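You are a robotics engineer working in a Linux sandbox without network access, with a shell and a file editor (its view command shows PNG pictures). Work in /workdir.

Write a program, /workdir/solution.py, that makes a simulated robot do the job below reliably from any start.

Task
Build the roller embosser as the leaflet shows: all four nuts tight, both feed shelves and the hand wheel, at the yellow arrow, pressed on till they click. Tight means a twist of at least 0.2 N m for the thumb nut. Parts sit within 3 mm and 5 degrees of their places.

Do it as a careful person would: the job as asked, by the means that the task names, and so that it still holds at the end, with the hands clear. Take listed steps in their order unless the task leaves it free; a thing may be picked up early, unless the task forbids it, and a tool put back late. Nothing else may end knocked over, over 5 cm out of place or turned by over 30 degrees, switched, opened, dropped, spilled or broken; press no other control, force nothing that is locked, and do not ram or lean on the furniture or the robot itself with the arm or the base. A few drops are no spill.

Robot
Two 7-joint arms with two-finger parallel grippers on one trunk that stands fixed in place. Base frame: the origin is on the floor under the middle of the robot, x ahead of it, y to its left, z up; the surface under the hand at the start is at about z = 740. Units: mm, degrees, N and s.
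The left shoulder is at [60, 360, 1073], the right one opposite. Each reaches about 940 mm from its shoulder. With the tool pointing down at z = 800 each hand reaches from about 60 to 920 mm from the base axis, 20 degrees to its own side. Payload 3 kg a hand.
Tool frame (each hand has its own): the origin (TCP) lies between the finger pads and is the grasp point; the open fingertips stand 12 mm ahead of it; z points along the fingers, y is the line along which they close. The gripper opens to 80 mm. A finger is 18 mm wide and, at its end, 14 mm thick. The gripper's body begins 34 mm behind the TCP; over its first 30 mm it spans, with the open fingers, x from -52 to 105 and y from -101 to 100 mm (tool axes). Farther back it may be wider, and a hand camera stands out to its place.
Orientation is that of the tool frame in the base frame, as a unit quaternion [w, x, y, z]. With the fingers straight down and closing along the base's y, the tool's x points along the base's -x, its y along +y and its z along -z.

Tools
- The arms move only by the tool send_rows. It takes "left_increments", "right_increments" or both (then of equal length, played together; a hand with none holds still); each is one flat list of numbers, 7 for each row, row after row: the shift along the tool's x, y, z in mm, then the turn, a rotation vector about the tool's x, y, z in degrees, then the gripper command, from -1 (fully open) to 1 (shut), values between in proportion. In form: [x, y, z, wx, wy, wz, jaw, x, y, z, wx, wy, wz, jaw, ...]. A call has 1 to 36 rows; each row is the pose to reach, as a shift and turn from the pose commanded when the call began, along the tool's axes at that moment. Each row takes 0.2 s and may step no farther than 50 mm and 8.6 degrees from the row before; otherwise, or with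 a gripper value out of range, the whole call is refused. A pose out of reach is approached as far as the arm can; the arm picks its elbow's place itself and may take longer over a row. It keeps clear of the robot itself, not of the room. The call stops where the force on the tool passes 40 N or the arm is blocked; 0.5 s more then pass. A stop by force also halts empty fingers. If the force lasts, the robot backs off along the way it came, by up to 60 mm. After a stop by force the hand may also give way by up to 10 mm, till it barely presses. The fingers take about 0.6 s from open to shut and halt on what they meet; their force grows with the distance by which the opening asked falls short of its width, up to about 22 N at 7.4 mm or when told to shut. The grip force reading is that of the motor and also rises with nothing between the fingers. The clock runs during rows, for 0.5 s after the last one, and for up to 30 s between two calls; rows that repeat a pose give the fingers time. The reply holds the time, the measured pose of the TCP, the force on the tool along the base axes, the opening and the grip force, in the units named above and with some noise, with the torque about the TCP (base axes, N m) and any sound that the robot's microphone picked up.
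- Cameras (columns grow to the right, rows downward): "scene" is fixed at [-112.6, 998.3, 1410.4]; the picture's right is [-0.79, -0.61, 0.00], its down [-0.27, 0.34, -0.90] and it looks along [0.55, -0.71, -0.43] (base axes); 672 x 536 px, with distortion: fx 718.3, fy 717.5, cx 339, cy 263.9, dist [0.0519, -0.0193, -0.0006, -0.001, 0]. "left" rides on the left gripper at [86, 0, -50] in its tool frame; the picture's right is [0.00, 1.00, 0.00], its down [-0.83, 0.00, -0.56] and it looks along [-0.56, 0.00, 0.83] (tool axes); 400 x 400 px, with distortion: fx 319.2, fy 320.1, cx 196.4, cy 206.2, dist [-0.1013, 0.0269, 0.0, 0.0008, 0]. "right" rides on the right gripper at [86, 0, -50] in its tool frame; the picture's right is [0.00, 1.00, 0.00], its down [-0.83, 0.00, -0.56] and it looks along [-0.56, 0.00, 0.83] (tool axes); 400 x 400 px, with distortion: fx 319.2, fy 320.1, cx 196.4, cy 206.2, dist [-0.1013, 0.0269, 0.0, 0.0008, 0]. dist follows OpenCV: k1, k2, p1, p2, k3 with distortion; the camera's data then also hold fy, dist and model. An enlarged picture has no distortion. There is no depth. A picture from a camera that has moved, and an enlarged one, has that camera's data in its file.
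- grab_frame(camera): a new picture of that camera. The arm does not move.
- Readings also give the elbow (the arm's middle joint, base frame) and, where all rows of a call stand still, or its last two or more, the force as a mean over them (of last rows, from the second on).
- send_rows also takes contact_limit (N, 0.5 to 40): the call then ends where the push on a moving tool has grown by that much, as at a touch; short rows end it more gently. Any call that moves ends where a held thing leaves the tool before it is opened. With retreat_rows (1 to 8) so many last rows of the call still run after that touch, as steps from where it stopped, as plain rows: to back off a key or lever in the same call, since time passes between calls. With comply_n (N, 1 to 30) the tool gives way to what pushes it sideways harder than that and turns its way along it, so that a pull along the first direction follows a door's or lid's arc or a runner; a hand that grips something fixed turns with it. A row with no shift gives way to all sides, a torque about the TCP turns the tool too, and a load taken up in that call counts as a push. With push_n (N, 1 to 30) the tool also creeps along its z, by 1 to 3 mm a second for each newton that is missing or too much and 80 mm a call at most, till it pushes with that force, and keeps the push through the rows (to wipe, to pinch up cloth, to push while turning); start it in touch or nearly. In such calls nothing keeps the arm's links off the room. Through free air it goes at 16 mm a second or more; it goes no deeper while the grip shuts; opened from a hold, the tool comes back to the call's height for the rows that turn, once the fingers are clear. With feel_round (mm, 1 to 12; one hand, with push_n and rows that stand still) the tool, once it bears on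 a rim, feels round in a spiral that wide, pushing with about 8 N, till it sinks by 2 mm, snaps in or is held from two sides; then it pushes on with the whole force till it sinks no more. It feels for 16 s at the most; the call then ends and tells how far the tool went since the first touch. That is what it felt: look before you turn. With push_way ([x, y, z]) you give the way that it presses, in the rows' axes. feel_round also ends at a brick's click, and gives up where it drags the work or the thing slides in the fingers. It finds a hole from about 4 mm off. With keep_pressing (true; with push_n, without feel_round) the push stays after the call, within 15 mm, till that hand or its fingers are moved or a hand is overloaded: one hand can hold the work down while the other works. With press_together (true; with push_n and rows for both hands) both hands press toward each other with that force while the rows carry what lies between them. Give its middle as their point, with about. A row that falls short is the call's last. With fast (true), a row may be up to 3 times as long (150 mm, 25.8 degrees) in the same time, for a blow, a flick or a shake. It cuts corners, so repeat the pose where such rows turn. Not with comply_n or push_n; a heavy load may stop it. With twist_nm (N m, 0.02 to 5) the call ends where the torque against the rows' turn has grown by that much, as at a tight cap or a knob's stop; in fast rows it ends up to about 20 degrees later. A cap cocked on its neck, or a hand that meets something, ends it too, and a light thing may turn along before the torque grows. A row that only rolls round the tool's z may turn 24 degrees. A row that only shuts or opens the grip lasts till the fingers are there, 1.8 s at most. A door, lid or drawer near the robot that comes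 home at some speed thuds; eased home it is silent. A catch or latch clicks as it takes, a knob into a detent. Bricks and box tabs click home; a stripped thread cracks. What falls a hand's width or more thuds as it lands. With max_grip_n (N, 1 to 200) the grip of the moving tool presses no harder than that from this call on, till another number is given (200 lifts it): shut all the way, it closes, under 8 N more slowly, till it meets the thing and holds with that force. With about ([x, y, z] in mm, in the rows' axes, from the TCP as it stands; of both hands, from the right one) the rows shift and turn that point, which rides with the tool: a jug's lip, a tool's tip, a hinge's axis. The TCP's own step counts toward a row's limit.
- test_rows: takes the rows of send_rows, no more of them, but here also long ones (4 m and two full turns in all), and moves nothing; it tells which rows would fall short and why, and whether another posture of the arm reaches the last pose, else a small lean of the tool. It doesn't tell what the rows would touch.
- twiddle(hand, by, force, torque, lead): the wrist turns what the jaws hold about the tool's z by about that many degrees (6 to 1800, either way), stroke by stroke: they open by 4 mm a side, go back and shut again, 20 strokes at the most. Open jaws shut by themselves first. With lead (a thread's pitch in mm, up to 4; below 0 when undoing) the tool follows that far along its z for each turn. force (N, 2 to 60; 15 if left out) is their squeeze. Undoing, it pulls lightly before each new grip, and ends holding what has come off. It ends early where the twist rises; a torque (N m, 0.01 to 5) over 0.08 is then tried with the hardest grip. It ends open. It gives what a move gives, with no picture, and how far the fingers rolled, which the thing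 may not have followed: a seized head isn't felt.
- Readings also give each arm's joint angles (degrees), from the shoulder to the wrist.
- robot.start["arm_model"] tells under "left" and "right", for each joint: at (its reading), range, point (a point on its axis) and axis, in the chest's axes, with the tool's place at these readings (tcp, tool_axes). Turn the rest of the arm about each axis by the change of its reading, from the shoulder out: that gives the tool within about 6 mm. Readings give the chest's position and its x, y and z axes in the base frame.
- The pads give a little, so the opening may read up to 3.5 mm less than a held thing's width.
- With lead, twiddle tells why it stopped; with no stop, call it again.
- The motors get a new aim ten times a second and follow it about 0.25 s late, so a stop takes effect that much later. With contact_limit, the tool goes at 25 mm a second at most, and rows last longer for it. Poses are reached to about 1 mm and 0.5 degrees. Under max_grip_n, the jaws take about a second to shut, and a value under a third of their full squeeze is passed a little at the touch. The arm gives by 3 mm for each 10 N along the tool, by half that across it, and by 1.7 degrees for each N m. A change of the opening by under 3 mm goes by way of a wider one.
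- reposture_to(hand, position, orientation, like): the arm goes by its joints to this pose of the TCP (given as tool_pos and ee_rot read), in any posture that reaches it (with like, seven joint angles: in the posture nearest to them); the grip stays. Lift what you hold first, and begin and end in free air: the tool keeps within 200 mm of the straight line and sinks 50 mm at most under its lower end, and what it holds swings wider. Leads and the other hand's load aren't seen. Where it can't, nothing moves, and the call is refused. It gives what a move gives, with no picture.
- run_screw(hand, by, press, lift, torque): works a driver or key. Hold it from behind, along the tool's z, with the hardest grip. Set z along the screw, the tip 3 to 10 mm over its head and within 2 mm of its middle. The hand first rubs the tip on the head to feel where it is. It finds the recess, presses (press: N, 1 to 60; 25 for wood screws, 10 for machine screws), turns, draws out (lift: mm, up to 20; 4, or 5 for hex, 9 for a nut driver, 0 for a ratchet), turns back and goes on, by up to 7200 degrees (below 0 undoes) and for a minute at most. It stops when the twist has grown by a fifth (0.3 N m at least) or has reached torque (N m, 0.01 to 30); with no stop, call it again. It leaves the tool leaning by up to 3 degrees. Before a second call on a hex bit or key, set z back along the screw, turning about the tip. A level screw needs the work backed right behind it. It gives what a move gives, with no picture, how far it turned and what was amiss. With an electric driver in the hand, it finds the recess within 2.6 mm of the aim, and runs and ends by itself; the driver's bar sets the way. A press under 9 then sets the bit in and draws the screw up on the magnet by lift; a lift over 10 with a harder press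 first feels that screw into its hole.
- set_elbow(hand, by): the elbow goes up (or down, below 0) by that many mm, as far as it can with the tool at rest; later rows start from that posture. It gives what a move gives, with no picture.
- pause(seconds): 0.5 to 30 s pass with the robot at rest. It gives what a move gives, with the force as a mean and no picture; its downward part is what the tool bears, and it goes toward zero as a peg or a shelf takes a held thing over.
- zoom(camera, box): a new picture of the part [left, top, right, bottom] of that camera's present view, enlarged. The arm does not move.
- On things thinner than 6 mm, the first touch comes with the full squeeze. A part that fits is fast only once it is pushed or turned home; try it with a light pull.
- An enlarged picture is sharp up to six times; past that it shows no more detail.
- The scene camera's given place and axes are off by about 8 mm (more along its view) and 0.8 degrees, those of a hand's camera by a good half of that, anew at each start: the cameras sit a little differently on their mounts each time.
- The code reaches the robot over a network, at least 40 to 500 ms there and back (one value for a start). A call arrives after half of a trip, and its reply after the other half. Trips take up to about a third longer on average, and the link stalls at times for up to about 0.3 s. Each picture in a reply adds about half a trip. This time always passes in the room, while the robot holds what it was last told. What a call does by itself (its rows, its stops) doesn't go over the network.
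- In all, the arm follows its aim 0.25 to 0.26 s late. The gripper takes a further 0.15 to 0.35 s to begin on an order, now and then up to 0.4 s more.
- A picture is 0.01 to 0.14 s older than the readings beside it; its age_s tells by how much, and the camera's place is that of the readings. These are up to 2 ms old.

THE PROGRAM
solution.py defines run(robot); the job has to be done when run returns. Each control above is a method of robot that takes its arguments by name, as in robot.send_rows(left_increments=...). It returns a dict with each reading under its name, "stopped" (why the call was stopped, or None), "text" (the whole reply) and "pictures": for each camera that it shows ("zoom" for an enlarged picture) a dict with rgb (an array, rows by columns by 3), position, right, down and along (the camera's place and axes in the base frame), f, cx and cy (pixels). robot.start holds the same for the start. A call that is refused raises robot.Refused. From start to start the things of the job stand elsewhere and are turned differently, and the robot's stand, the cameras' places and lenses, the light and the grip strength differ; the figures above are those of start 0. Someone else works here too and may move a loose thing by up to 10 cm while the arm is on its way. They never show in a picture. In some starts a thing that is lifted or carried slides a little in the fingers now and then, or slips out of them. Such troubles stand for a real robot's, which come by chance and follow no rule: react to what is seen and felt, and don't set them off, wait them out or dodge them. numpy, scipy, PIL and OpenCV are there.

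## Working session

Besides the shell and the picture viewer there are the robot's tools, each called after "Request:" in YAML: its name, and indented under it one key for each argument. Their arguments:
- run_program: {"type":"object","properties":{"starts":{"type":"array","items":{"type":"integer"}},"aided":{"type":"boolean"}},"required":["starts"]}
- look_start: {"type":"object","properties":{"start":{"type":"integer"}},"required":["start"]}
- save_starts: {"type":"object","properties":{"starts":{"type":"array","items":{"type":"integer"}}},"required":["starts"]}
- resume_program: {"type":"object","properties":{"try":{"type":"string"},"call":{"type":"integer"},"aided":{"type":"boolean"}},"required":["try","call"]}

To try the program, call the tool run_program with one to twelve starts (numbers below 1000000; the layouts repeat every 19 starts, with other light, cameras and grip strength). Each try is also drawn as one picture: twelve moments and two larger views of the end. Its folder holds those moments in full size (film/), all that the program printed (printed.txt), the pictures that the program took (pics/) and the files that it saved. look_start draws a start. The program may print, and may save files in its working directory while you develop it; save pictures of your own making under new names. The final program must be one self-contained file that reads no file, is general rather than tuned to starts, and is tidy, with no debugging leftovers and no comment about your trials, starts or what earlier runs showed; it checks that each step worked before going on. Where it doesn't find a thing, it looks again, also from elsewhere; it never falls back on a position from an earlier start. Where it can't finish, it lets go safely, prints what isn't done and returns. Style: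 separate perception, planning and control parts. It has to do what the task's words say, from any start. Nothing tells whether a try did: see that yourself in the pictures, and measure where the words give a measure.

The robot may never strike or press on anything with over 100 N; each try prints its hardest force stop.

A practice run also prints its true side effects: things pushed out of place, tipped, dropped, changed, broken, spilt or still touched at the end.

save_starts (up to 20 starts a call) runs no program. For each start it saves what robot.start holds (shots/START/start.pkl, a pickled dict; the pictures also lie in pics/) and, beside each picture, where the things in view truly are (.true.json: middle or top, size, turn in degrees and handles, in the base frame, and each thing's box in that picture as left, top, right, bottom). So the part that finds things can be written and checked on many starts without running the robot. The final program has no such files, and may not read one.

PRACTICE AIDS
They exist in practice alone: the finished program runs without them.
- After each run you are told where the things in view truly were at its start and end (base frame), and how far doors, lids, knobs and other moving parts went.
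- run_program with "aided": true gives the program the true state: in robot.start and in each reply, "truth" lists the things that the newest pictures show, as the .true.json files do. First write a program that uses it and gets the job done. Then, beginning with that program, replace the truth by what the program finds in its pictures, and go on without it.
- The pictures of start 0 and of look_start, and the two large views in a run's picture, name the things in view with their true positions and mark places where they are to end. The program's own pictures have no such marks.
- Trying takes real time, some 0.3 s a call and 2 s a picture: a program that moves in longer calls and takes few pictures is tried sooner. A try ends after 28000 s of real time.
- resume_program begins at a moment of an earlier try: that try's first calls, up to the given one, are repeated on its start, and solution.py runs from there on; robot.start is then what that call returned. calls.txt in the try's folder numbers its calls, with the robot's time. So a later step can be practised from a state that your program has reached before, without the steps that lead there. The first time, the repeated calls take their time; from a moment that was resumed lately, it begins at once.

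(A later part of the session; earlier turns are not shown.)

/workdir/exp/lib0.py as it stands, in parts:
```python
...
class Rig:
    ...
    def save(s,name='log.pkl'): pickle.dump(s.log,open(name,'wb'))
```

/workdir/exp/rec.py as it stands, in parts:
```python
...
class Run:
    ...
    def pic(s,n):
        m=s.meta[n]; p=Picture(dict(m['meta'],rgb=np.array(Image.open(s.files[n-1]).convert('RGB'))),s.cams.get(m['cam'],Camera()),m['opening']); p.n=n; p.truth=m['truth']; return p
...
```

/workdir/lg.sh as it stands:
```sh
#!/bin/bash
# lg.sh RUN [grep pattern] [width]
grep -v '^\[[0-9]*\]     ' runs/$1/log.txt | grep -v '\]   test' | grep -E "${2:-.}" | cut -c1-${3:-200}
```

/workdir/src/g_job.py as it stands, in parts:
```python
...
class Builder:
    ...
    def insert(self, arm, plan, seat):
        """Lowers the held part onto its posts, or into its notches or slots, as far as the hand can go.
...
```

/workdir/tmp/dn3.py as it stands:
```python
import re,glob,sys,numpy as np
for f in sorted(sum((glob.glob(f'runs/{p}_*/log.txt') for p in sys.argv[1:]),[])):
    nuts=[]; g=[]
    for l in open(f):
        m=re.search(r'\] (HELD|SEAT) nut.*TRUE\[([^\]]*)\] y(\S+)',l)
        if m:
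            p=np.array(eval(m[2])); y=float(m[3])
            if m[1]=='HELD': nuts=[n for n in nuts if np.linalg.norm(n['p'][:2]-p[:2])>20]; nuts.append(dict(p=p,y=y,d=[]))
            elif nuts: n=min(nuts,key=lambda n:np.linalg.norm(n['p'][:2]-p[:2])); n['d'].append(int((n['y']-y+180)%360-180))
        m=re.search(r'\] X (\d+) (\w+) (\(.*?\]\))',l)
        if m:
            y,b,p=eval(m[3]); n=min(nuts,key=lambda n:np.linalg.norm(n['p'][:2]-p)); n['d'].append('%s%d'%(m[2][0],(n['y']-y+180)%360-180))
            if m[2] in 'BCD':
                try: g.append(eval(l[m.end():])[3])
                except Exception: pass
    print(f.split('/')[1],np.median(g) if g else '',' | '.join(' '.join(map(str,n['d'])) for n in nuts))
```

Request:
run_program:
  starts: [47,48,39,42,49,51,53,56,44]
  aided: true

```text
start 47: the program ran to its end; ended at 1060 s after 772 calls; force stops 0; side effects: none; picture: runs/026_start47/film.png
truly, at the start (base frame, mm): embosser base middle [440.0, 0.0, 800.0], turned -90.0 degrees; black foot block middle [481.0, 357.0, 766.0], turned 140.0 degrees; white bearing block middle [255.0, 401.0, 755.0], turned -173.0 degrees; red pressure block middle [313.0, -43.0, 746.0], turned -12.0 degrees; black foot block middle [440.0, 225.0, 766.0], turned -106.0 degrees; white bearing block middle [588.0, -24.0, 755.0], turned 5.0 degrees; red pressure block middle [345.0, 440.0, 746.0], turned -95.0 degrees; grey rubber roller middle [313.0, -273.0, 767.0], turned 170.0 degrees; pink star roller middle [375.0, -295.0, 767.0], turned 170.0 degrees; bridge plate middle [542.0, -313.0, 762.0], turned -100.0 degrees; cream feed shelf middle [469.0, 441.0, 773.0], turned 5.0 degrees; cream feed shelf middle [280.0, 198.0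, 777.0], turned -130.0 degrees; thumb nut middle [554.0, 194.0, 756.0], turned 126.0 degrees; thumb nut middle [476.0, 116.0, 752.0], turned 2.0 degrees; thumb nut middle [448.0, 175.0, 756.0], turned 90.0 degrees; thumb nut middle [324.0, 94.0, 748.0], turned 52.0 degrees
truly, at the end (base frame, mm): embosser base middle [440.0, 0.0, 800.0], turned -90.0 degrees; black foot block middle [440.0, -80.0, 776.0], turned 90.0 degrees; white bearing block middle [255.0, 401.0, 755.0], turned -173.0 degrees; red pressure block middle [313.0, -43.0, 746.0], turned -12.0 degrees; black foot block middle [440.0, 81.0, 776.0], turned -90.0 degrees; white bearing block middle [440.0, -80.0, 809.0], turned -90.0 degrees; red pressure block middle [480.0, 285.0, 754.0], turned -120.0 degrees; grey rubber roller middle [440.0, 0.0, 788.0], turned 180.0 degrees; pink star roller middle [375.0, -295.0, 767.0], turned 170.0 degrees; bridge plate middle [542.0, -313.0, 762.0], turned -100.0 degrees; cream feed shelf middle [469.0, 441.0, 773.0], turned 5.0 degrees; cream feed shelf middle [345.0, 241.0, 781.0], turned -150.0 degrees; thumb nut middle [554.0, 194.0, 756.0], turned 126.0 degrees; thumb nut middle [476.0, 116.0, 752.0], turned 2.0 degrees; thumb nut middle [448.0, 175.0, 756.0], turned 90.0 degrees; thumb nut middle [324.0, 94.0, 748.0], turned 52.0 degrees
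899 white bearing block: the fingers didn't get down to it
942 white bearing block: the fingers can't get at it
956 white bearing block: setting it down elsewhere for a better grip
972 white bearing block: the fingers didn't get down to it
1012 white bearing block: the fingers can't get at it
1028 white bearing block: setting it down elsewhere for a better grip
1047 white bearing block: the fingers didn't get down to it
1060 Not finished: white bearing block: it did not work in 12 attempts. Still to fit: 1 x white bearing block, 1 x pink roller, 2 x feed shelf, 2 x re | 1060s sim, 1360s real, 85 pics

start 48: the program ran to its end; ended at 2461 s after 1134 calls; force stops 1, the hardest at 40 N; side effects: none; picture: runs/026_start48/film.png
truly, at the start (base frame, mm): embosser base middle [493.0, -110.0, 800.0], turned 158.0 degrees; black foot block middle [670.0, -114.0, 758.0], turned -9.0 degrees; white bearing block middle [725.0, 171.0, 759.0], turned 84.0 degrees; red pressure block middle [510.0, 367.0, 746.0], turned -122.0 degrees; black foot block middle [710.0, 311.0, 758.0], turned 93.0 degrees; white bearing block middle [594.0, 251.0, 763.0], turned -114.0 degrees; red pressure block middle [414.0, 183.0, 754.0], turned -105.0 degrees; grey rubber roller middle [407.0, -369.0, 767.0], turned 175.0 degrees; pink star roller middle [471.0, -386.0, 767.0], turned 175.0 degrees; bridge plate middle [648.0, -430.0, 762.0], turned -109.0 degrees; cream feed shelf middle [394.0, 283.0, 777.0], turned -118.0 degrees; cream feed shelf middle [400.0, 83.0, 777.0], turned -149.0 degrees; thumb nut middle [650.0, 140.0, 756.0], turned 120.0 degrees; thumb nut middle [631.0, 27.0, 751.0], turned -177.0 degrees; thumb nut middle [548.0, 75.0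, 756.0], turned 90.0 degrees; thumb nut middle [503.0, 50.0, 756.0], turned 43.0 degrees
truly, at the end (base frame, mm): embosser base middle [490.0, -110.0, 800.0], turned 157.0 degrees; black foot block middle [564.0, -142.0, 776.0], turned -24.0 degrees; white bearing block middle [564.0, -142.0, 809.0], turned -23.0 degrees; red pressure block middle [417.0, -77.0, 830.0], turned 157.0 degrees; black foot block middle [417.0, -77.0, 776.0], turned -24.0 degrees; white bearing block middle [417.0, -78.0, 809.0], turned 157.0 degrees; red pressure block middle [565.0, -141.0, 830.0], turned 157.0 degrees; grey rubber roller middle [492.0, -110.0, 788.0], turned -114.0 degrees; pink star roller middle [482.0, -106.0, 819.0], turned 66.0 degrees; bridge plate middle [491.0, -110.0, 850.0], turned -23.0 degrees; cream feed shelf middle [473.0, -149.0, 783.0], turned 157.0 degrees; cream feed shelf middle [507.0, -70.0, 783.0], turned 157.0 degrees; thumb nut middle [574.0, -117.0, 852.0], turned 66.0 degrees; thumb nut middle [407.0, -102.0, 852.0], turned 111.0 degrees; thumb nut middle [427.0, -54.0, 852.0], turned 52.0 degrees; thumb nut middle [554.0, -165.0, 852.0], turned -19.0 degrees
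237 black foot block: setting it down elsewhere for a better grip
287 black foot block: it slipped out of the fingers
333 black foot block: setting it down elsewhere for a better grip
547 white bearing block: it slipped out of the fingers
2460 The embosser is built. | 2460s sim, 3945s real, 127 pics

start 39: the program ran to its end; ended at 2478 s after 1093 calls; force stops 0; side effects: none; picture: runs/026_start39/film.png
truly, at the start (base frame, mm): embosser base middle [536.0, 10.0, 800.0], turned -89.0 degrees; black foot block middle [683.0, 375.0, 766.0], turned -173.0 degrees; white bearing block middle [602.0, 442.0, 755.0], turned -127.0 degrees; red pressure block middle [379.0, 444.0, 746.0], turned -144.0 degrees; black foot block middle [681.0, -52.0, 758.0], turned 177.0 degrees; white bearing block middle [755.0, 250.0, 755.0], turned 120.0 degrees; red pressure block middle [517.0, 375.0, 754.0], turned -141.0 degrees; grey rubber roller middle [409.0, -263.0, 767.0], turned -180.0 degrees; pink star roller middle [474.0, -274.0, 767.0], turned -180.0 degrees; bridge plate middle [705.0, -337.0, 760.0], turned -92.0 degrees; cream feed shelf middle [364.0, 346.0, 773.0], turned 83.0 degrees; cream feed shelf middle [394.0, -52.0, 773.0], turned -120.0 degrees; thumb nut middle [668.0, 292.0, 756.0], turned 120.0 degrees; thumb nut middle [615.0, 190.0, 756.0], turned 79.0 degrees; thumb nut middle [539.0, 295.0, 756.0], turned -90.0 degrees; thumb nut middle [498.0, 147.0, 756.0], turned -76.0 degrees
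truly, at the end (base frame, mm): embosser base middle [531.0, 10.0, 800.0], turned -90.0 degrees; black foot block middle [532.0, 90.0, 776.0], turned -90.0 degrees; white bearing block middle [531.0, 90.0, 809.0], turned -90.0 degrees; red pressure block middle [531.0, 90.0, 830.0], turned -89.0 degrees; black foot block middle [532.0, -71.0, 776.0], turned 90.0 degrees; white bearing block middle [532.0, -71.0, 809.0], turned 90.0 degrees; red pressure block middle [533.0, -71.0, 830.0], turned -89.0 degrees; grey rubber roller middle [532.0, 9.0, 788.0], turned 180.0 degrees; pink star roller middle [531.0, 0.0, 819.0], turned -180.0 degrees; bridge plate middle [532.0, 10.0, 850.0], turned -90.0 degrees; cream feed shelf middle [574.0, 10.0, 783.0], turned 90.0 degrees; cream feed shelf middle [488.0, 10.0, 783.0], turned 90.0 degrees; thumb nut middle [558.0, -70.0, 852.0], turned 47.0 degrees; thumb nut middle [506.0, -70.0, 852.0], turned 37.0 degrees; thumb nut middle [557.0, 90.0, 852.0], turned -132.0 degrees; thumb nut middle [505.0, 90.0, 852.0], turned -40.0 degrees
428 white bearing block: setting it down elsewhere for a better grip
2033 thumb nut: it isn't tight yet
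2312 thumb nut: it isn't tight yet
2478 The embosser is built. | 2478s sim, 4066s real, 121 pics

start 42: the program ran to its end; ended at 2602 s after 1206 calls; force stops 1, the hardest at 40 N; side effects: none; picture: runs/026_start42/film.png
truly, at the start (base frame, mm): embosser base middle [490.0, -100.0, 800.0], turned -90.0 degrees; black foot block middle [722.0, 293.0, 758.0], turned -78.0 degrees; white bearing block middle [553.0, 344.0, 755.0], turned 2.0 degrees; red pressure block middle [602.0, 238.0, 754.0], turned 97.0 degrees; black foot block middle [637.0, -20.0, 758.0], turned -150.0 degrees; white bearing block middle [392.0, 54.0, 763.0], turned -23.0 degrees; red pressure block middle [460.0, 211.0, 754.0], turned -170.0 degrees; grey rubber roller middle [360.0, -364.0, 767.0], turned 177.0 degrees; pink star roller middle [425.0, -379.0, 767.0], turned 177.0 degrees; bridge plate middle [593.0, -377.0, 762.0], turned -93.0 degrees; cream feed shelf middle [384.0, 375.0, 773.0], turned -18.0 degrees; cream feed shelf middle [362.0, 156.0, 781.0], turned -85.0 degrees; thumb nut middle [689.0, 211.0, 748.0], turned -64.0 degrees; thumb nut middle [620.0, 134.0, 756.0], turned -25.0 degrees; thumb nut middle [579.0, 78.0, 756.0], turned -24.0 degrees; thumb nut middle [442.0, 75.0, 756.0], turned 90.0 degrees
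truly, at the end (base frame, mm): embosser base middle [494.0, -93.0, 800.0], turned -99.0 degrees; white bearing block middle [482.0, -172.0, 809.0], turned -98.0 degrees; red pressure block middle [483.0, -173.0, 830.0], turned -99.0 degrees; black foot block middle [483.0, -172.0, 776.0], turned 82.0 degrees; white bearing block middle [506.0, -13.0, 809.0], turned -99.0 degrees; red pressure block middle [507.0, -13.0, 830.0], turned 82.0 degrees; grey rubber roller middle [495.0, -93.0, 788.0], turned 171.0 degrees; pink star roller middle [493.0, -102.0, 819.0], turned 172.0 degrees; bridge plate middle [495.0, -93.0, 850.0], turned -98.0 degrees; cream feed shelf middle [537.0, -99.0, 783.0], turned -98.0 degrees; cream feed shelf middle [452.0, -86.0, 783.0], turned 81.0 degrees; thumb nut middle [457.0, -168.0, 852.0], turned -153.0 degrees; thumb nut middle [481.0, -10.0, 852.0], turned -84.0 degrees; thumb nut middle [532.0, -17.0, 852.0], turned -60.0 degrees; thumb nut middle [508.0, -176.0, 852.0], turned 45.0 degrees; black hand wheel middle [479.0, -198.0, 819.0], turned 172.0 degrees
244 black foot block: it slipped out of the fingers
287 black foot block: setting it down elsewhere for a better grip
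984 red pressure block: it rests on the roller, which is moved aside
2424 thumb nut: it slipped out of the fingers
2602 The embosser is built. | 2602s sim, 4277s real, 128 pics

start 49: the program ran to its end; ended at 2484 s after 1095 calls; force stops 2, the hardest at 40 N; side effects: none; picture: runs/026_start49/film.png
truly, at the start (base frame, mm): embosser base middle [472.0, -105.0, 800.0], turned -90.0 degrees; black foot block middle [446.0, 349.0, 758.0], turned -115.0 degrees; white bearing block middle [608.0, -73.0, 755.0], turned -22.0 degrees; red pressure block middle [740.0, 140.0, 746.0], turned -166.0 degrees; black foot block middle [588.0, 354.0, 758.0], turned -78.0 degrees; white bearing block middle [589.0, 114.0, 763.0], turned -11.0 degrees; red pressure block middle [452.0, 130.0, 754.0], turned -8.0 degrees; grey rubber roller middle [363.0, -354.0, 767.0], turned 172.0 degrees; pink star roller middle [426.0, -375.0, 767.0], turned 172.0 degrees; bridge plate middle [594.0, -387.0, 762.0], turned -98.0 degrees; cream feed shelf middle [357.0, 213.0, 777.0], turned -169.0 degrees; cream feed shelf middle [336.0, -67.0, 773.0], turned -73.0 degrees; thumb nut middle [634.0, 10.0, 748.0], turned -86.0 degrees; thumb nut middle [528.0, 14.0, 752.0], turned -9.0 degrees; thumb nut middle [501.0, 191.0, 756.0], turned 125.0 degrees; thumb nut middle [378.0, 141.0, 756.0], turned -102.0 degrees
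truly, at the end (base frame, mm): embosser base middle [469.0, -105.0, 800.0], turned -92.0 degrees; black foot block middle [473.0, -25.0, 776.0], turned -92.0 degrees; white bearing block middle [473.0, -24.0, 809.0], turned 88.0 degrees; red pressure block middle [473.0, -24.0, 830.0], turned -92.0 degrees; black foot block middle [466.0, -185.0, 776.0], turned 88.0 degrees; white bearing block middle [466.0, -185.0, 809.0], turned -92.0 degrees; red pressure block middle [466.0, -185.0, 830.0], turned -92.0 degrees; grey rubber roller middle [470.0, -105.0, 788.0], turned 178.0 degrees; pink star roller middle [470.0, -114.0, 819.0], turned 177.0 degrees; bridge plate middle [469.0, -105.0, 850.0], turned -93.0 degrees; cream feed shelf middle [426.0, -103.0, 783.0], turned 88.0 degrees; cream feed shelf middle [512.0, -107.0, 783.0], turned -92.0 degrees; thumb nut middle [499.0, -26.0, 852.0], turned 170.0 degrees; thumb nut middle [440.0, -184.0, 852.0], turned -66.0 degrees; thumb nut middle [492.0, -186.0, 852.0], turned 54.0 degrees; thumb nut middle [447.0, -24.0, 852.0], turned -161.0 degrees
1493 thumb nut: setting it down elsewhere for a better grip
1796 thumb nut: setting it down elsewhere for a better grip
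1866 thumb nut: setting it down elsewhere for a better grip
2484 The embosser is built. | 2484s sim, 4133s real, 122 pics

start 51: the program ran to its end; ended at 2275 s after 1048 calls; force stops 1, the hardest at 40 N; side effects: none; picture: runs/026_start51/film.png
truly, at the start (base frame, mm): embosser base middle [550.0, -147.0, 800.0], turned 75.0 degrees; black foot block middle [804.0, 165.0, 764.0], turned 57.0 degrees; white bearing block middle [532.0, 307.0, 755.0], turned -156.0 degrees; red pressure block middle [687.0, 33.0, 754.0], turned -90.0 degrees; black foot block middle [673.0, 124.0, 766.0], turned -137.0 degrees; white bearing block middle [768.0, 264.0, 755.0], turned -126.0 degrees; red pressure block middle [658.0, 286.0, 746.0], turned -65.0 degrees; grey rubber roller middle [521.0, -478.0, 767.0], turned -171.0 degrees; pink star roller middle [587.0, -479.0, 767.0], turned -171.0 degrees; bridge plate middle [767.0, -424.0, 762.0], turned 94.0 degrees; cream feed shelf middle [513.0, 90.0, 777.0], turned 13.0 degrees; cream feed shelf middle [756.0, -205.0, 773.0], turned -91.0 degrees; thumb nut middle [799.0, 59.0, 751.0], turned 36.0 degrees; thumb nut middle [700.0, -114.0, 748.0], turned 125.0 degrees; thumb nut middle [611.0, 69.0, 756.0], turned 161.0 degrees; thumb nut middle [592.0, 25.0, 756.0], turned 90.0 degrees
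truly, at the end (base frame, mm): embosser base middle [547.0, -147.0, 800.0], turned 73.0 degrees; white bearing block middle [524.0, -224.0, 809.0], turned -107.0 degrees; red pressure block middle [571.0, -70.0, 830.0], turned -108.0 degrees; black foot block middle [572.0, -70.0, 776.0], turned -107.0 degrees; white bearing block middle [572.0, -70.0, 809.0], turned -107.0 degrees; red pressure block middle [524.0, -223.0, 830.0], turned -107.0 degrees; grey rubber roller middle [548.0, -148.0, 788.0], turned 163.0 degrees; pink star roller middle [551.0, -137.0, 819.0], turned -17.0 degrees; bridge plate middle [547.0, -146.0, 850.0], turned 73.0 degrees; cream feed shelf middle [506.0, -134.0, 783.0], turned 73.0 degrees; thumb nut middle [549.0, -231.0, 852.0], turned -111.0 degrees; thumb nut middle [499.0, -215.0, 852.0], turned 18.0 degrees; thumb nut middle [546.0, -62.0, 852.0], turned 110.0 degrees; thumb nut middle [596.0, -78.0, 852.0], turned 48.0 degrees; black hand wheel middle [579.0, -44.0, 819.0], turned -17.0 degrees; roller board middle [645.0, -458.0, 754.0], turned -81.0 degrees
1589 thumb nut: setting it down elsewhere for a better grip
2275 The embosser is built. | 2275s sim, 3904s real, 111 pics

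start 53: the program ran to its end; ended at 2814 s after 1226 calls; force stops 0; side effects: none; picture: runs/026_start53/film.png
truly, at the start (base frame, mm): embosser base middle [557.0, -76.0, 800.0], turned -177.0 degrees; black foot block middle [748.0, 223.0, 766.0], turned 150.0 degrees; white bearing block middle [834.0, 190.0, 755.0], turned -24.0 degrees; red pressure block middle [791.0, 384.0, 746.0], turned 139.0 degrees; black foot block middle [654.0, 205.0, 766.0], turned -91.0 degrees; white bearing block middle [544.0, 250.0, 763.0], turned -6.0 degrees; red pressure block middle [469.0, 200.0, 750.0], turned -175.0 degrees; grey rubber roller middle [509.0, -371.0, 767.0], turned -173.0 degrees; pink star roller middle [575.0, -374.0, 767.0], turned -173.0 degrees; bridge plate middle [740.0, -344.0, 762.0], turned -83.0 degrees; cream feed shelf middle [513.0, 372.0, 777.0], turned -40.0 degrees; cream feed shelf middle [504.0, 85.0, 777.0], turned -74.0 degrees; thumb nut middle [754.0, 77.0, 752.0], turned -64.0 degrees; thumb nut middle [707.0, 151.0, 756.0], turned -115.0 degrees; thumb nut middle [648.0, 125.0, 756.0], turned 90.0 degrees; thumb nut middle [592.0, 125.0, 756.0], turned 90.0 degrees
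truly, at the end (base frame, mm): embosser base middle [551.0, -76.0, 800.0], turned -178.0 degrees; black foot block middle [470.0, -78.0, 776.0], turned -178.0 degrees; white bearing block middle [470.0, -78.0, 809.0], turned 2.0 degrees; red pressure block middle [470.0, -78.0, 830.0], turned -178.0 degrees; black foot block middle [631.0, -74.0, 776.0], turned -178.0 degrees; white bearing block middle [631.0, -73.0, 809.0], turned 2.0 degrees; red pressure block middle [631.0, -74.0, 830.0], turned 2.0 degrees; grey rubber roller middle [548.0, -76.0, 788.0], turned 92.0 degrees; pink star roller middle [541.0, -76.0, 819.0], turned 92.0 degrees; bridge plate middle [550.0, -75.0, 850.0], turned 2.0 degrees; cream feed shelf middle [550.0, -33.0, 783.0], turned 2.0 degrees; thumb nut middle [472.0, -104.0, 852.0], turned -155.0 degrees; thumb nut middle [470.0, -52.0, 852.0], turned -178.0 degrees; thumb nut middle [630.0, -48.0, 852.0], turned 41.0 degrees; thumb nut middle [632.0, -100.0, 852.0], turned 107.0 degrees; black hand wheel middle [445.0, -79.0, 819.0], turned 92.0 degrees
645 feed shelf: it has been moved
933 red pressure block: setting it down elsewhere for a better grip
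1191 thumb nut: it slipped out of the fingers
2451 thumb nut: it isn't tight yet
2814 The embosser is built. | 2814s sim, 4574s real, 131 pics

start 56: the program ran to its end; ended at 2378 s after 1071 calls; force stops 0; side effects: none; picture: runs/026_start56/film.png
truly, at the start (base frame, mm): embosser base middle [553.0, -14.0, 800.0], turned -18.0 degrees; black foot block middle [586.0, 471.0, 758.0], turned 146.0 degrees; white bearing block middle [437.0, 296.0, 763.0], turned -15.0 degrees; red pressure block middle [614.0, 284.0, 754.0], turned -81.0 degrees; black foot block middle [372.0, 405.0, 763.0], turned -153.0 degrees; white bearing block middle [294.0, 315.0, 755.0], turned -5.0 degrees; red pressure block middle [460.0, 397.0, 752.0], turned -1.0 degrees; grey rubber roller middle [361.0, -260.0, 767.0], turned -180.0 degrees; pink star roller middle [426.0, -271.0, 767.0], turned -180.0 degrees; bridge plate middle [593.0, -260.0, 762.0], turned -90.0 degrees; cream feed shelf middle [375.0, 47.0, 773.0], turned 79.0 degrees; cream feed shelf middle [360.0, 216.0, 781.0], turned 103.0 degrees; thumb nut middle [561.0, 175.0, 756.0], turned -69.0 degrees; thumb nut middle [520.0, 274.0, 756.0], turned 171.0 degrees; thumb nut middle [498.0, 175.0, 756.0], turned 90.0 degrees; thumb nut middle [452.0, 147.0, 756.0], turned 35.0 degrees
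truly, at the end (base frame, mm): embosser base middle [552.0, -13.0, 800.0], turned -19.0 degrees; black foot block middle [629.0, -39.0, 776.0], turned -19.0 degrees; white bearing block middle [476.0, 13.0, 809.0], turned -19.0 degrees; red pressure block middle [477.0, 13.0, 830.0], turned 161.0 degrees; black foot block middle [476.0, 14.0, 776.0], turned 161.0 degrees; white bearing block middle [628.0, -40.0, 809.0], turned -19.0 degrees; red pressure block middle [628.0, -40.0, 830.0], turned 161.0 degrees; grey rubber roller middle [553.0, -13.0, 788.0], turned -109.0 degrees; pink star roller middle [561.0, -17.0, 819.0], turned -109.0 degrees; bridge plate middle [552.0, -14.0, 850.0], turned -19.0 degrees; cream feed shelf middle [567.0, 27.0, 783.0], turned -19.0 degrees; cream feed shelf middle [538.0, -54.0, 783.0], turned -20.0 degrees; thumb nut middle [468.0, -11.0, 852.0], turned -109.0 degrees; thumb nut middle [485.0, 38.0, 852.0], turned 117.0 degrees; thumb nut middle [636.0, -15.0, 852.0], turned 35.0 degrees; thumb nut middle [619.0, -64.0, 852.0], turned -8.0 degrees
1468 thumb nut: the base doesn't show where it was
2292 hand wheel: the base doesn't show where it was
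2378 The embosser is built. | 2378s sim, 3792s real, 122 pics

start 44: the program ran to its end; ended at 2702 s after 1013 calls; force stops 1, the hardest at 40 N; side effects: none; picture: runs/026_start44/film.png
truly, at the start (base frame, mm): embosser base middle [503.0, -58.0, 800.0], turned 15.0 degrees; black foot block middle [825.0, 250.0, 758.0], turned -167.0 degrees; white bearing block middle [690.0, 250.0, 763.0], turned -90.0 degrees; red pressure block middle [641.0, 96.0, 754.0], turned -5.0 degrees; black foot block middle [708.0, 386.0, 758.0], turned -127.0 degrees; white bearing block middle [605.0, 314.0, 763.0], turned -108.0 degrees; red pressure block middle [574.0, 444.0, 746.0], turned 28.0 degrees; grey rubber roller middle [461.0, -311.0, 767.0], turned 180.0 degrees; pink star roller middle [526.0, -322.0, 767.0], turned 180.0 degrees; bridge plate middle [756.0, -371.0, 761.0], turned -54.0 degrees; cream feed shelf middle [456.0, 277.0, 777.0], turned -177.0 degrees; cream feed shelf middle [433.0, 127.0, 777.0], turned -57.0 degrees; thumb nut middle [726.0, 130.0, 756.0], turned -171.0 degrees; thumb nut middle [695.0, 67.0, 752.0], turned 2.0 degrees; thumb nut middle [598.0, 125.0, 756.0], turned 90.0 degrees; thumb nut middle [542.0, 125.0, 756.0], turned 90.0 degrees
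truly, at the end (base frame, mm): embosser base middle [501.0, -59.0, 800.0], turned 13.0 degrees; black foot block middle [423.0, -78.0, 776.0], turned -167.0 degrees; white bearing block middle [423.0, -78.0, 809.0], turned -167.0 degrees; red pressure block middle [580.0, -41.0, 830.0], turned 13.0 degrees; black foot block middle [580.0, -41.0, 776.0], turned -167.0 degrees; white bearing block middle [580.0, -41.0, 809.0], turned -167.0 degrees; red pressure block middle [423.0, -78.0, 830.0], turned 13.0 degrees; grey rubber roller middle [500.0, -60.0, 788.0], turned 103.0 degrees; pink star roller middle [511.0, -57.0, 819.0], turned -77.0 degrees; bridge plate middle [502.0, -60.0, 850.0], turned -167.0 degrees; cream feed shelf middle [492.0, -17.0, 783.0], turned -167.0 degrees; cream feed shelf middle [511.0, -101.0, 783.0], turned 13.0 degrees; thumb nut middle [429.0, -103.0, 852.0], turned 82.0 degrees; thumb nut middle [418.0, -52.0, 852.0], turned -126.0 degrees; thumb nut middle [573.0, -16.0, 852.0], turned 39.0 degrees; thumb nut middle [585.0, -66.0, 852.0], turned 17.0 degrees
1902 thumb nut: setting it down elsewhere for a better grip
1964 thumb nut: setting it down elsewhere for a better grip
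2702 The embosser is built. | 2702s sim, 4147s real, 114 pics
```

```bash
cd /workdir; ./lg.sh 026_start47 'PRINT|PLAN|X |AGAIN' 190 | awk -F'[][]' '$2>380' | head -60; ./lg.sh 025_start47 'PLAN' 190 | sed -n 5,8p
```

```text
[389] PRINT grey roller: fitted
[389] X smoke shove white
[409] AGAIN white 0s [40, 41] 0.70 [588.1, -23.7, 755.1] y4.6 t0.3 d[1.2, 0.8, -1.7][0.2, 0.7, -0.1] TRUE[588.0, -24.0, 755.0] y5.0 t0
[418] X smoke Setback("the fingers can't get at it")
[427] AGAIN white 0s [42, 43] 0.71 [588.0, -23.8, 755.2] y4.6 t0.3 d[-0.1, -0.1, 0.1][0.0, -0.1, -0.0] TRUE[588.0, -24.0, 755.0] y5.0 t0
[427] PLAN 2s white arm-1 w20/38 lean 5>5 to [440.4, -80.6, 808.9] y-89.9 t0.0 grasp[0.0, 14.3, 7.0]
[472] PRINT white bearing block: fitted
[493] AGAIN white 0s [47, 48] 0.63 [254.6, 402.0, 754.9] y6.7 t2.1 d[0.4, 2.1, -3.3][1.7, 0.0, -0.2] TRUE[255.0, 401.0, 755.0] y-173.0 t0
[493] PLAN 0s None
[493] PLAN 21s None
[521] AGAIN red 0s [49, 50] 0.87 [345.4, 439.1, 745.6] y84.6 t1.7 d[-0.5, -1.6, -0.1][-3.9, 0.1, -0.0] TRUE[345.0, 440.0, 746.0] y-95.0 t0
[521] PLAN 2s red arm1 w20/38 lean 10>10 to [480.0, 285.0, 753.8] y60.0 t0.0 grasp[0.0, -1.8, 10.3]
[521] PRINT red pressure block: moving it out of the way
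[576] AGAIN white 0s [52, 53] 0.63 [254.4, 402.0, 754.7] y6.6 t2.4 d[-0.7, 1.5, -0.7][0.3, 3.7, -0.2] TRUE[255.0, 401.0, 755.0] y-173.0 t0
[576] PLAN 0s None
[576] PLAN 20s None
[592] PRINT white bearing block: the fingers can't get at it
[605] AGAIN white 0s [54, 55] 0.62 [254.5, 402.0, 754.9] y6.4 t2.3 d[0.1, 0.1, 0.2][0.2, -0.1, -0.2] TRUE[255.0, 401.0, 755.0] y-173.0 t0
[605] PLAN 0s None
[605] PLAN 19s None
[621] AGAIN shelf 0s [56, 57] 0.61 [280.6, 198.0, 776.8] y49.6 t4.7 d[0.9, 0.7, 1.5][-0.4, -0.1, -0.1] TRUE[280.0, 198.0, 777.0] y-130.0 t5
[621] PLAN 1s shelf arm-1 w6/24 lean 5>0 to [345.0, 240.0, 781.0] y30.0 t0.0 grasp[46.0, 15.0, 35.0]
[621] PRINT feed shelf: moving it out of the way
[634] X inward shelf [80.0, 0.0, 0.0]
[679] AGAIN white 0s [59, 60] 0.66 [254.4, 401.9, 754.9] y6.5 t2.5 d[-0.1, -0.1, -0.0][-0.2, 0.2, 0.1] TRUE[255.0, 401.0, 755.0] y-173.0 t0
[679] PLAN 0s None
[679] PLAN 2s white arm-1 w20/38 lean 16>15 to [540.0, 330.0, 762.8] y150.0 t0.0 grasp[0.0, 30.3, 11.8]
[679] PRINT white bearing block: setting it down elsewhere for a better grip
[696] PRINT white bearing block: the fingers didn't get down to it
[727] AGAIN white 0s [62, 63] 0.66 [254.7, 401.7, 755.2] y6.5 t2.5 d[0.3, -0.2, 0.3][-0.1, -0.0, 0.0] TRUE[255.0, 401.0, 755.0] y-173.0 t0
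[727] PLAN 0s None
[727] PLAN 2s None
[739] PRINT white bearing block: the fingers can't get at it
[754] AGAIN white 0s [64, 65] 0.65 [254.5, 401.9, 754.9] y6.6 t2.4 d[-0.2, 0.1, -0.2][0.1, -0.1, 0.1] TRUE[255.0, 401.0, 755.0] y-173.0 t0
[754] PLAN 0s None
[754] PLAN 21s None
[770] PRINT white bearing block: the fingers can't get at it
[785] AGAIN white 0s [66, 67] 0.66 [254.5, 402.3, 754.9] y6.5 t2.5 d[0.0, 0.5, -0.0][0.0, 0.1, -0.1] TRUE[255.0, 401.0, 755.0] y-173.0 t0
[785] PLAN 0s None
[785] PLAN 3s white arm-1 w20/38 lean 11>10 to [540.0, 330.0, 762.8] y150.0 t0.0 grasp[0.0, 29.9, 11.9]
[785] PRINT white bearing block: setting it down elsewhere for a better grip
[800] PRINT white bearing block: the fingers didn't get down to it
[828] AGAIN white 0s [69, 70] 0.63 [254.3, 402.1, 755.0] y6.5 t2.6 d[-0.2, -0.3, 0.1][-0.1, 0.0, 0.0] TRUE[255.0, 401.0, 755.0] y-173.0 t0
[828] PLAN 0s None
[828] PLAN 2s None
[839] PRINT white bearing block: the fingers can't get at it
[853] AGAIN white 0s [71, 72] 0.63 [254.5, 402.0, 754.9] y6.6 t2.6 d[0.2, -0.1, -0.1][-0.1, 0.0, 0.1] TRUE[255.0, 401.0, 755.0] y-173.0 t0
[853] PLAN 0s None
[853] PLAN 21s None
[870] PRINT white bearing block: the fingers can't get at it
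[884] AGAIN white 0s [73, 74] 0.65 [254.7, 401.7, 755.2] y6.6 t2.4 d[0.2, -0.3, 0.3][-0.0, -0.2, 0.0] TRUE[255.0, 401.0, 755.0] y-173.0 t0
[884] PLAN 0s None
[884] PLAN 4s white arm-1 w20/38 lean 10>10 to [540.0, 330.0, 762.8] y150.0 t0.0 grasp[0.0, 29.9, 11.9]
[884] PRINT white bearing block: setting it down elsewhere for a better grip
[899] PRINT white bearing block: the fingers didn't get down to it
[929] AGAIN white 0s [76, 77] 0.65 [254.5, 401.9, 755.1] y6.6 t2.5 d[-0.3, 0.2, -0.2][0.1, 0.1, -0.1] TRUE[255.0, 401.0, 755.0] y-173.0 t0
[929] PLAN 0s None
[929] PLAN 3s None
[942] PRINT white bearing block: the fingers can't get at it
[956] AGAIN white 0s [78, 79] 0.66 [254.4, 402.1, 754.9] y6.5 t2.4 d[-0.0, 0.2, -0.2][0.1, -0.1, -0.1] TRUE[255.0, 401.0, 755.0] y-173.0 t0
[460] PLAN 0s None
[471] PLAN 10s white arm1 w74/80 lean 33>30 to [480.0, 285.0, 762.8] y180.0 t0.0 grasp[-2.5, 0.0, 4.3]
[519] PLAN 1s white arm1 w20/38 lean 0>0 to [439.8, 80.5, 808.7] y-89.9 t0.0 grasp[0.0, 0.0, 7.0]
[624] PLAN 8s pink arm1 w30/42 lean 0>0 to [439.7, -0.5, 818.7] y-89.9 t0.0 grasp[-0.0, 0.0, 5.0]
```

```bash
cd /workdir; python tmp/dn3.py 026; grep " X " runs/026_*/log.txt | grep -v inward | cut -c6-150; grep -c "X inward" runs/026_*/log.txt | tr '\n' ' '; for r in runs/026_*; do echo $r $(grep "twist_nm" $r/log.txt | grep -o ' g[0-9.]* T' | head -3 | tr '\n' ' '); done; grep -E "STOP.*(passed|40 N|blocked)" runs/026_*/log.txt | cut -c6-260 | head -20
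```

```text
026_start39  0 34 | 7 33 | 3 34 | 5 30
026_start42  0 45 | 2 29 | 8 31 | 23 54
026_start44  6 44 | 8 42 | 5 47 | 11 43
026_start47  
026_start48  0 40 | 12 38 | 7 40 | 7 37
026_start49  3 46 | 4 40 | 13 44 | 29 57
026_start51  4 32 | 7 33 | 2 33 | 6 36
026_start53  -2 24 | 8 34 | 8 31 | 8 30
026_start56  3 37 | 5 35 | 3 36 | 7 38
026_start44/log.txt:[2637] X smoke press
026_start44/log.txt:[2702] X smoke done
026_start47/log.txt:[389] X smoke shove white
026_start47/log.txt:[418] X smoke Setback("the fingers can't get at it")
026_start48/log.txt:[2396] X smoke press
026_start48/log.txt:[2460] X smoke done
026_start49/log.txt:[385] X smoke shove white
026_start49/log.txt:[411] X smoke Setback("the fingers can't get at it")
026_start53/log.txt:[1099] X smoke shove nut
026_start53/log.txt:[1130] X smoke Setback("the fingers can't get at it")
runs/026_start39/log.txt:2 runs/026_start42/log.txt:1 runs/026_start44/log.txt:2 runs/026_start47/log.txt:1 runs/026_start48/log.txt:3 runs/026_start49/log.txt:2 runs/026_start51/log.txt:1 runs/026_start53/log.txt:2 runs/026_start56/log.txt:2 runs/026_start39 g28.9 T g28.8 T g29.1 T
runs/026_start42 g23.8 T g24.4 T g24.4 T
runs/026_start44 g40.3 T g44.2 T g44.5 T
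runs/026_start47
runs/026_start48 g38.1 T g38.0 T g38.4 T
runs/026_start49 g32.3 T g37.6 T g38.1 T
runs/026_start51 g22.0 T g25.8 T g25.9 T
runs/026_start53 g22.5 T g22.7 T g22.9 T
runs/026_start56 g35.1 T g35.3 T g34.9 T
026_start42/log.txt:[2404]     send r 5  [462.1, -25.1, 860.4] F [0.3, 0.3, 0.1] w 24.7  j [11, 18, 27, 132, -14, 32, -26] STOP row 4: passed its limit at 40 N (the readings are from after the stop) 
026_start44/log.txt:[2551]     send r 5  [429.8, -101.6, 859.5] F [-0.5, -0.7, 0.1] w 25.1  j [14, 7, 20, 146, -6, 26, -2] STOP row 5: passed its limit at 40 N (the readings are from after the stop) 
026_start48/log.txt:[2151]     send r 5  [406.0, -103.9, 859.5] F [-0.7, 1.8, -0.3] w 25.0  j [15, 4, 20, 150, -3, 24, 9] STOP row 5: passed its limit at 40 N (the readings are from after the stop) 
026_start49/log.txt:[2286]     send r 5  [442.0, -185.4, 860.8] F [-1.0, -1.1, 2.1] w 23.5  j [7, 3, 16, 152, -1, 24, 24] STOP row 5: passed its limit at 40 N (the readings are from after the stop) 
026_start49/log.txt:[2292]     send r 1  [440.8, -184.6, 860.3] F [-0.9, -0.5, 0.6] w 23.8  j  STOP row 1: passed its limit at 40 N (the readings are from after the stop) 
026_start51/log.txt:[2111]     send r 5  [502.5, -213.1, 859.2] F [-1.4, -0.6, -0.1] w 24.8  j [0, 9, 18, 144, -6, 27, -52] STOP row 3: passed its limit at 40 N (the readings are from after the stop) 
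```

```bash
cd /workdir; awk -F'[][]' '$2>=679 && $2<=700' runs/026_start47/log.txt | cut -c1-220; grep -c "test" runs/026_start47/log.txt; grep "test" runs/026_start47/log.txt | cut -c1-170 | head -12
```

```text
[679]     send r 1  [338.1, 229.8, 893.6] F [0.1, -0.3, 0.2] w 79.9  j   
[679] AGAIN white 0s [59, 60] 0.66 [254.4, 401.9, 754.9] y6.5 t2.5 d[-0.1, -0.1, -0.0][-0.2, 0.2, 0.1] TRUE[255.0, 401.0, 755.0] y-173.0 t0
[679] PLAN 0s None
[679] PLAN 2s white arm-1 w20/38 lean 16>15 to [540.0, 330.0, 762.8] y150.0 t0.0 grasp[0.0, 30.3, 11.8]
[679] PRINT white bearing block: setting it down elsewhere for a better grip
[684]     send r 6  [260.5, 363.3, 894.9] F [-0.7, 0.8, -0.4] w 38.5  j [36, 53, 46, 86, -39, 43, -3]  
[688]     send r 8 {'contact_limit': 10} [262.1, 359.1, 810.8] F [0.6, -0.3, 0.4] w 38.5  j [40, 60, 41, 85, -42, 36, -2]  
[689]     send r 1  [262.2, 359.1, 810.8] F [1.2, -0.2, 0.3] w 38.5  j   
[691]     send r 3 {'contact_limit': 10} [262.1, 360.3, 809.9] F [0.4, 0.2, -0.5] w 38.5  j [40, 60, 41, 85, -42, 37, -3]  
[691]     send r 1  [262.0, 360.2, 809.8] F [-0.3, 0.3, 0.0] w 38.5  j   
[691] CONF 61 [0.3, -0.2, 0.2][0.3, -1.3, 0.3] TRUE[255.0, 401.0, 755.0] y-173.0 t0
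[693]     send r 1  [260.9, 360.2, 810.4] F [0.0, -0.2, -0.2] w 38.5  j   
[695]     send r 6 {'contact_limit': 6} [259.7, 368.9, 774.5] F [0.3, -0.4, -0.1] w 38.5  j [43, 64, 38, 81, -43, 35, -2]  
[696]     send r 1  [261.4, 355.5, 817.0] F [0.3, 0.1, -0.8] w 38.5  j   
[696] PRINT white bearing block: the fingers didn't get down to it
[697]     send r 2  [261.5, 355.7, 901.5] F [0.4, 0.0, -1.2] w 38.5  j [36, 50, 45, 89, -37, 42, -4]  
154
[480]   test right short: row 4 (row 4: the arm would meet the other arm; short by 65.0 mm and 7.0 degrees; no clear posture reaches the 
[480]   test right short: row 4 (row 4: the arm would meet the other arm; short by 95.0 mm and 4.0 degrees; no clear posture reaches the 
[493]   test right short: row 4 (row 4: the arm would meet the robot's body; short by 14.0 mm and 0.0 degrees; another posture of the arm
[493]   test right short: row 4 (row 4: the arm would meet the robot's body; short by 14.0 mm and 0.0 degrees; another posture of the arm
[493]   test right short: row 2, 4, 5 (row 2: the arm would meet the other arm; short by 8.0 mm and 2.0 degrees; another posture of the a
[493]   test right short: row 4 (row 4: the arm would meet the robot's body; short by 14.0 mm and 0.0 degrees; another posture of the arm
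[493]   test right short: row 2, 4, 5 (row 2: the arm would meet the other arm; short by 8.0 mm and 2.0 degrees; another posture of the a
[493]   test right short: row 4 (row 4: the arm would meet the robot's body; short by 14.0 mm and 0.0 degrees; another posture of the arm
[493]   test right short: row 4 (row 4: the arm would meet the robot's body; short by 14.0 mm and 0.0 degrees; another posture of the arm
[493]   test right short: row 2, 4, 5 (row 2: the arm would meet the other arm; short by 8.0 mm and 2.0 degrees; another posture of the a
[493]   test right short: row 4 (row 4: the arm would meet the robot's body; short by 14.0 mm and 0.0 degrees; another posture of the arm
[493]   test right short: row 2, 4, 5 (row 2: the arm would meet the other arm; short by 8.0 mm and 2.0 degrees; another posture of the a
```

```bash
cd /workdir; python - <<'E'
import sys; sys.path.insert(0,'exp')
from rec import *
r=Run('026_start47')
Image.fromarray(np.hstack([r.pic(n).rgb for n in (47,59,61)])).save('tmp/v.png')
E
```

```text
(no output)
```

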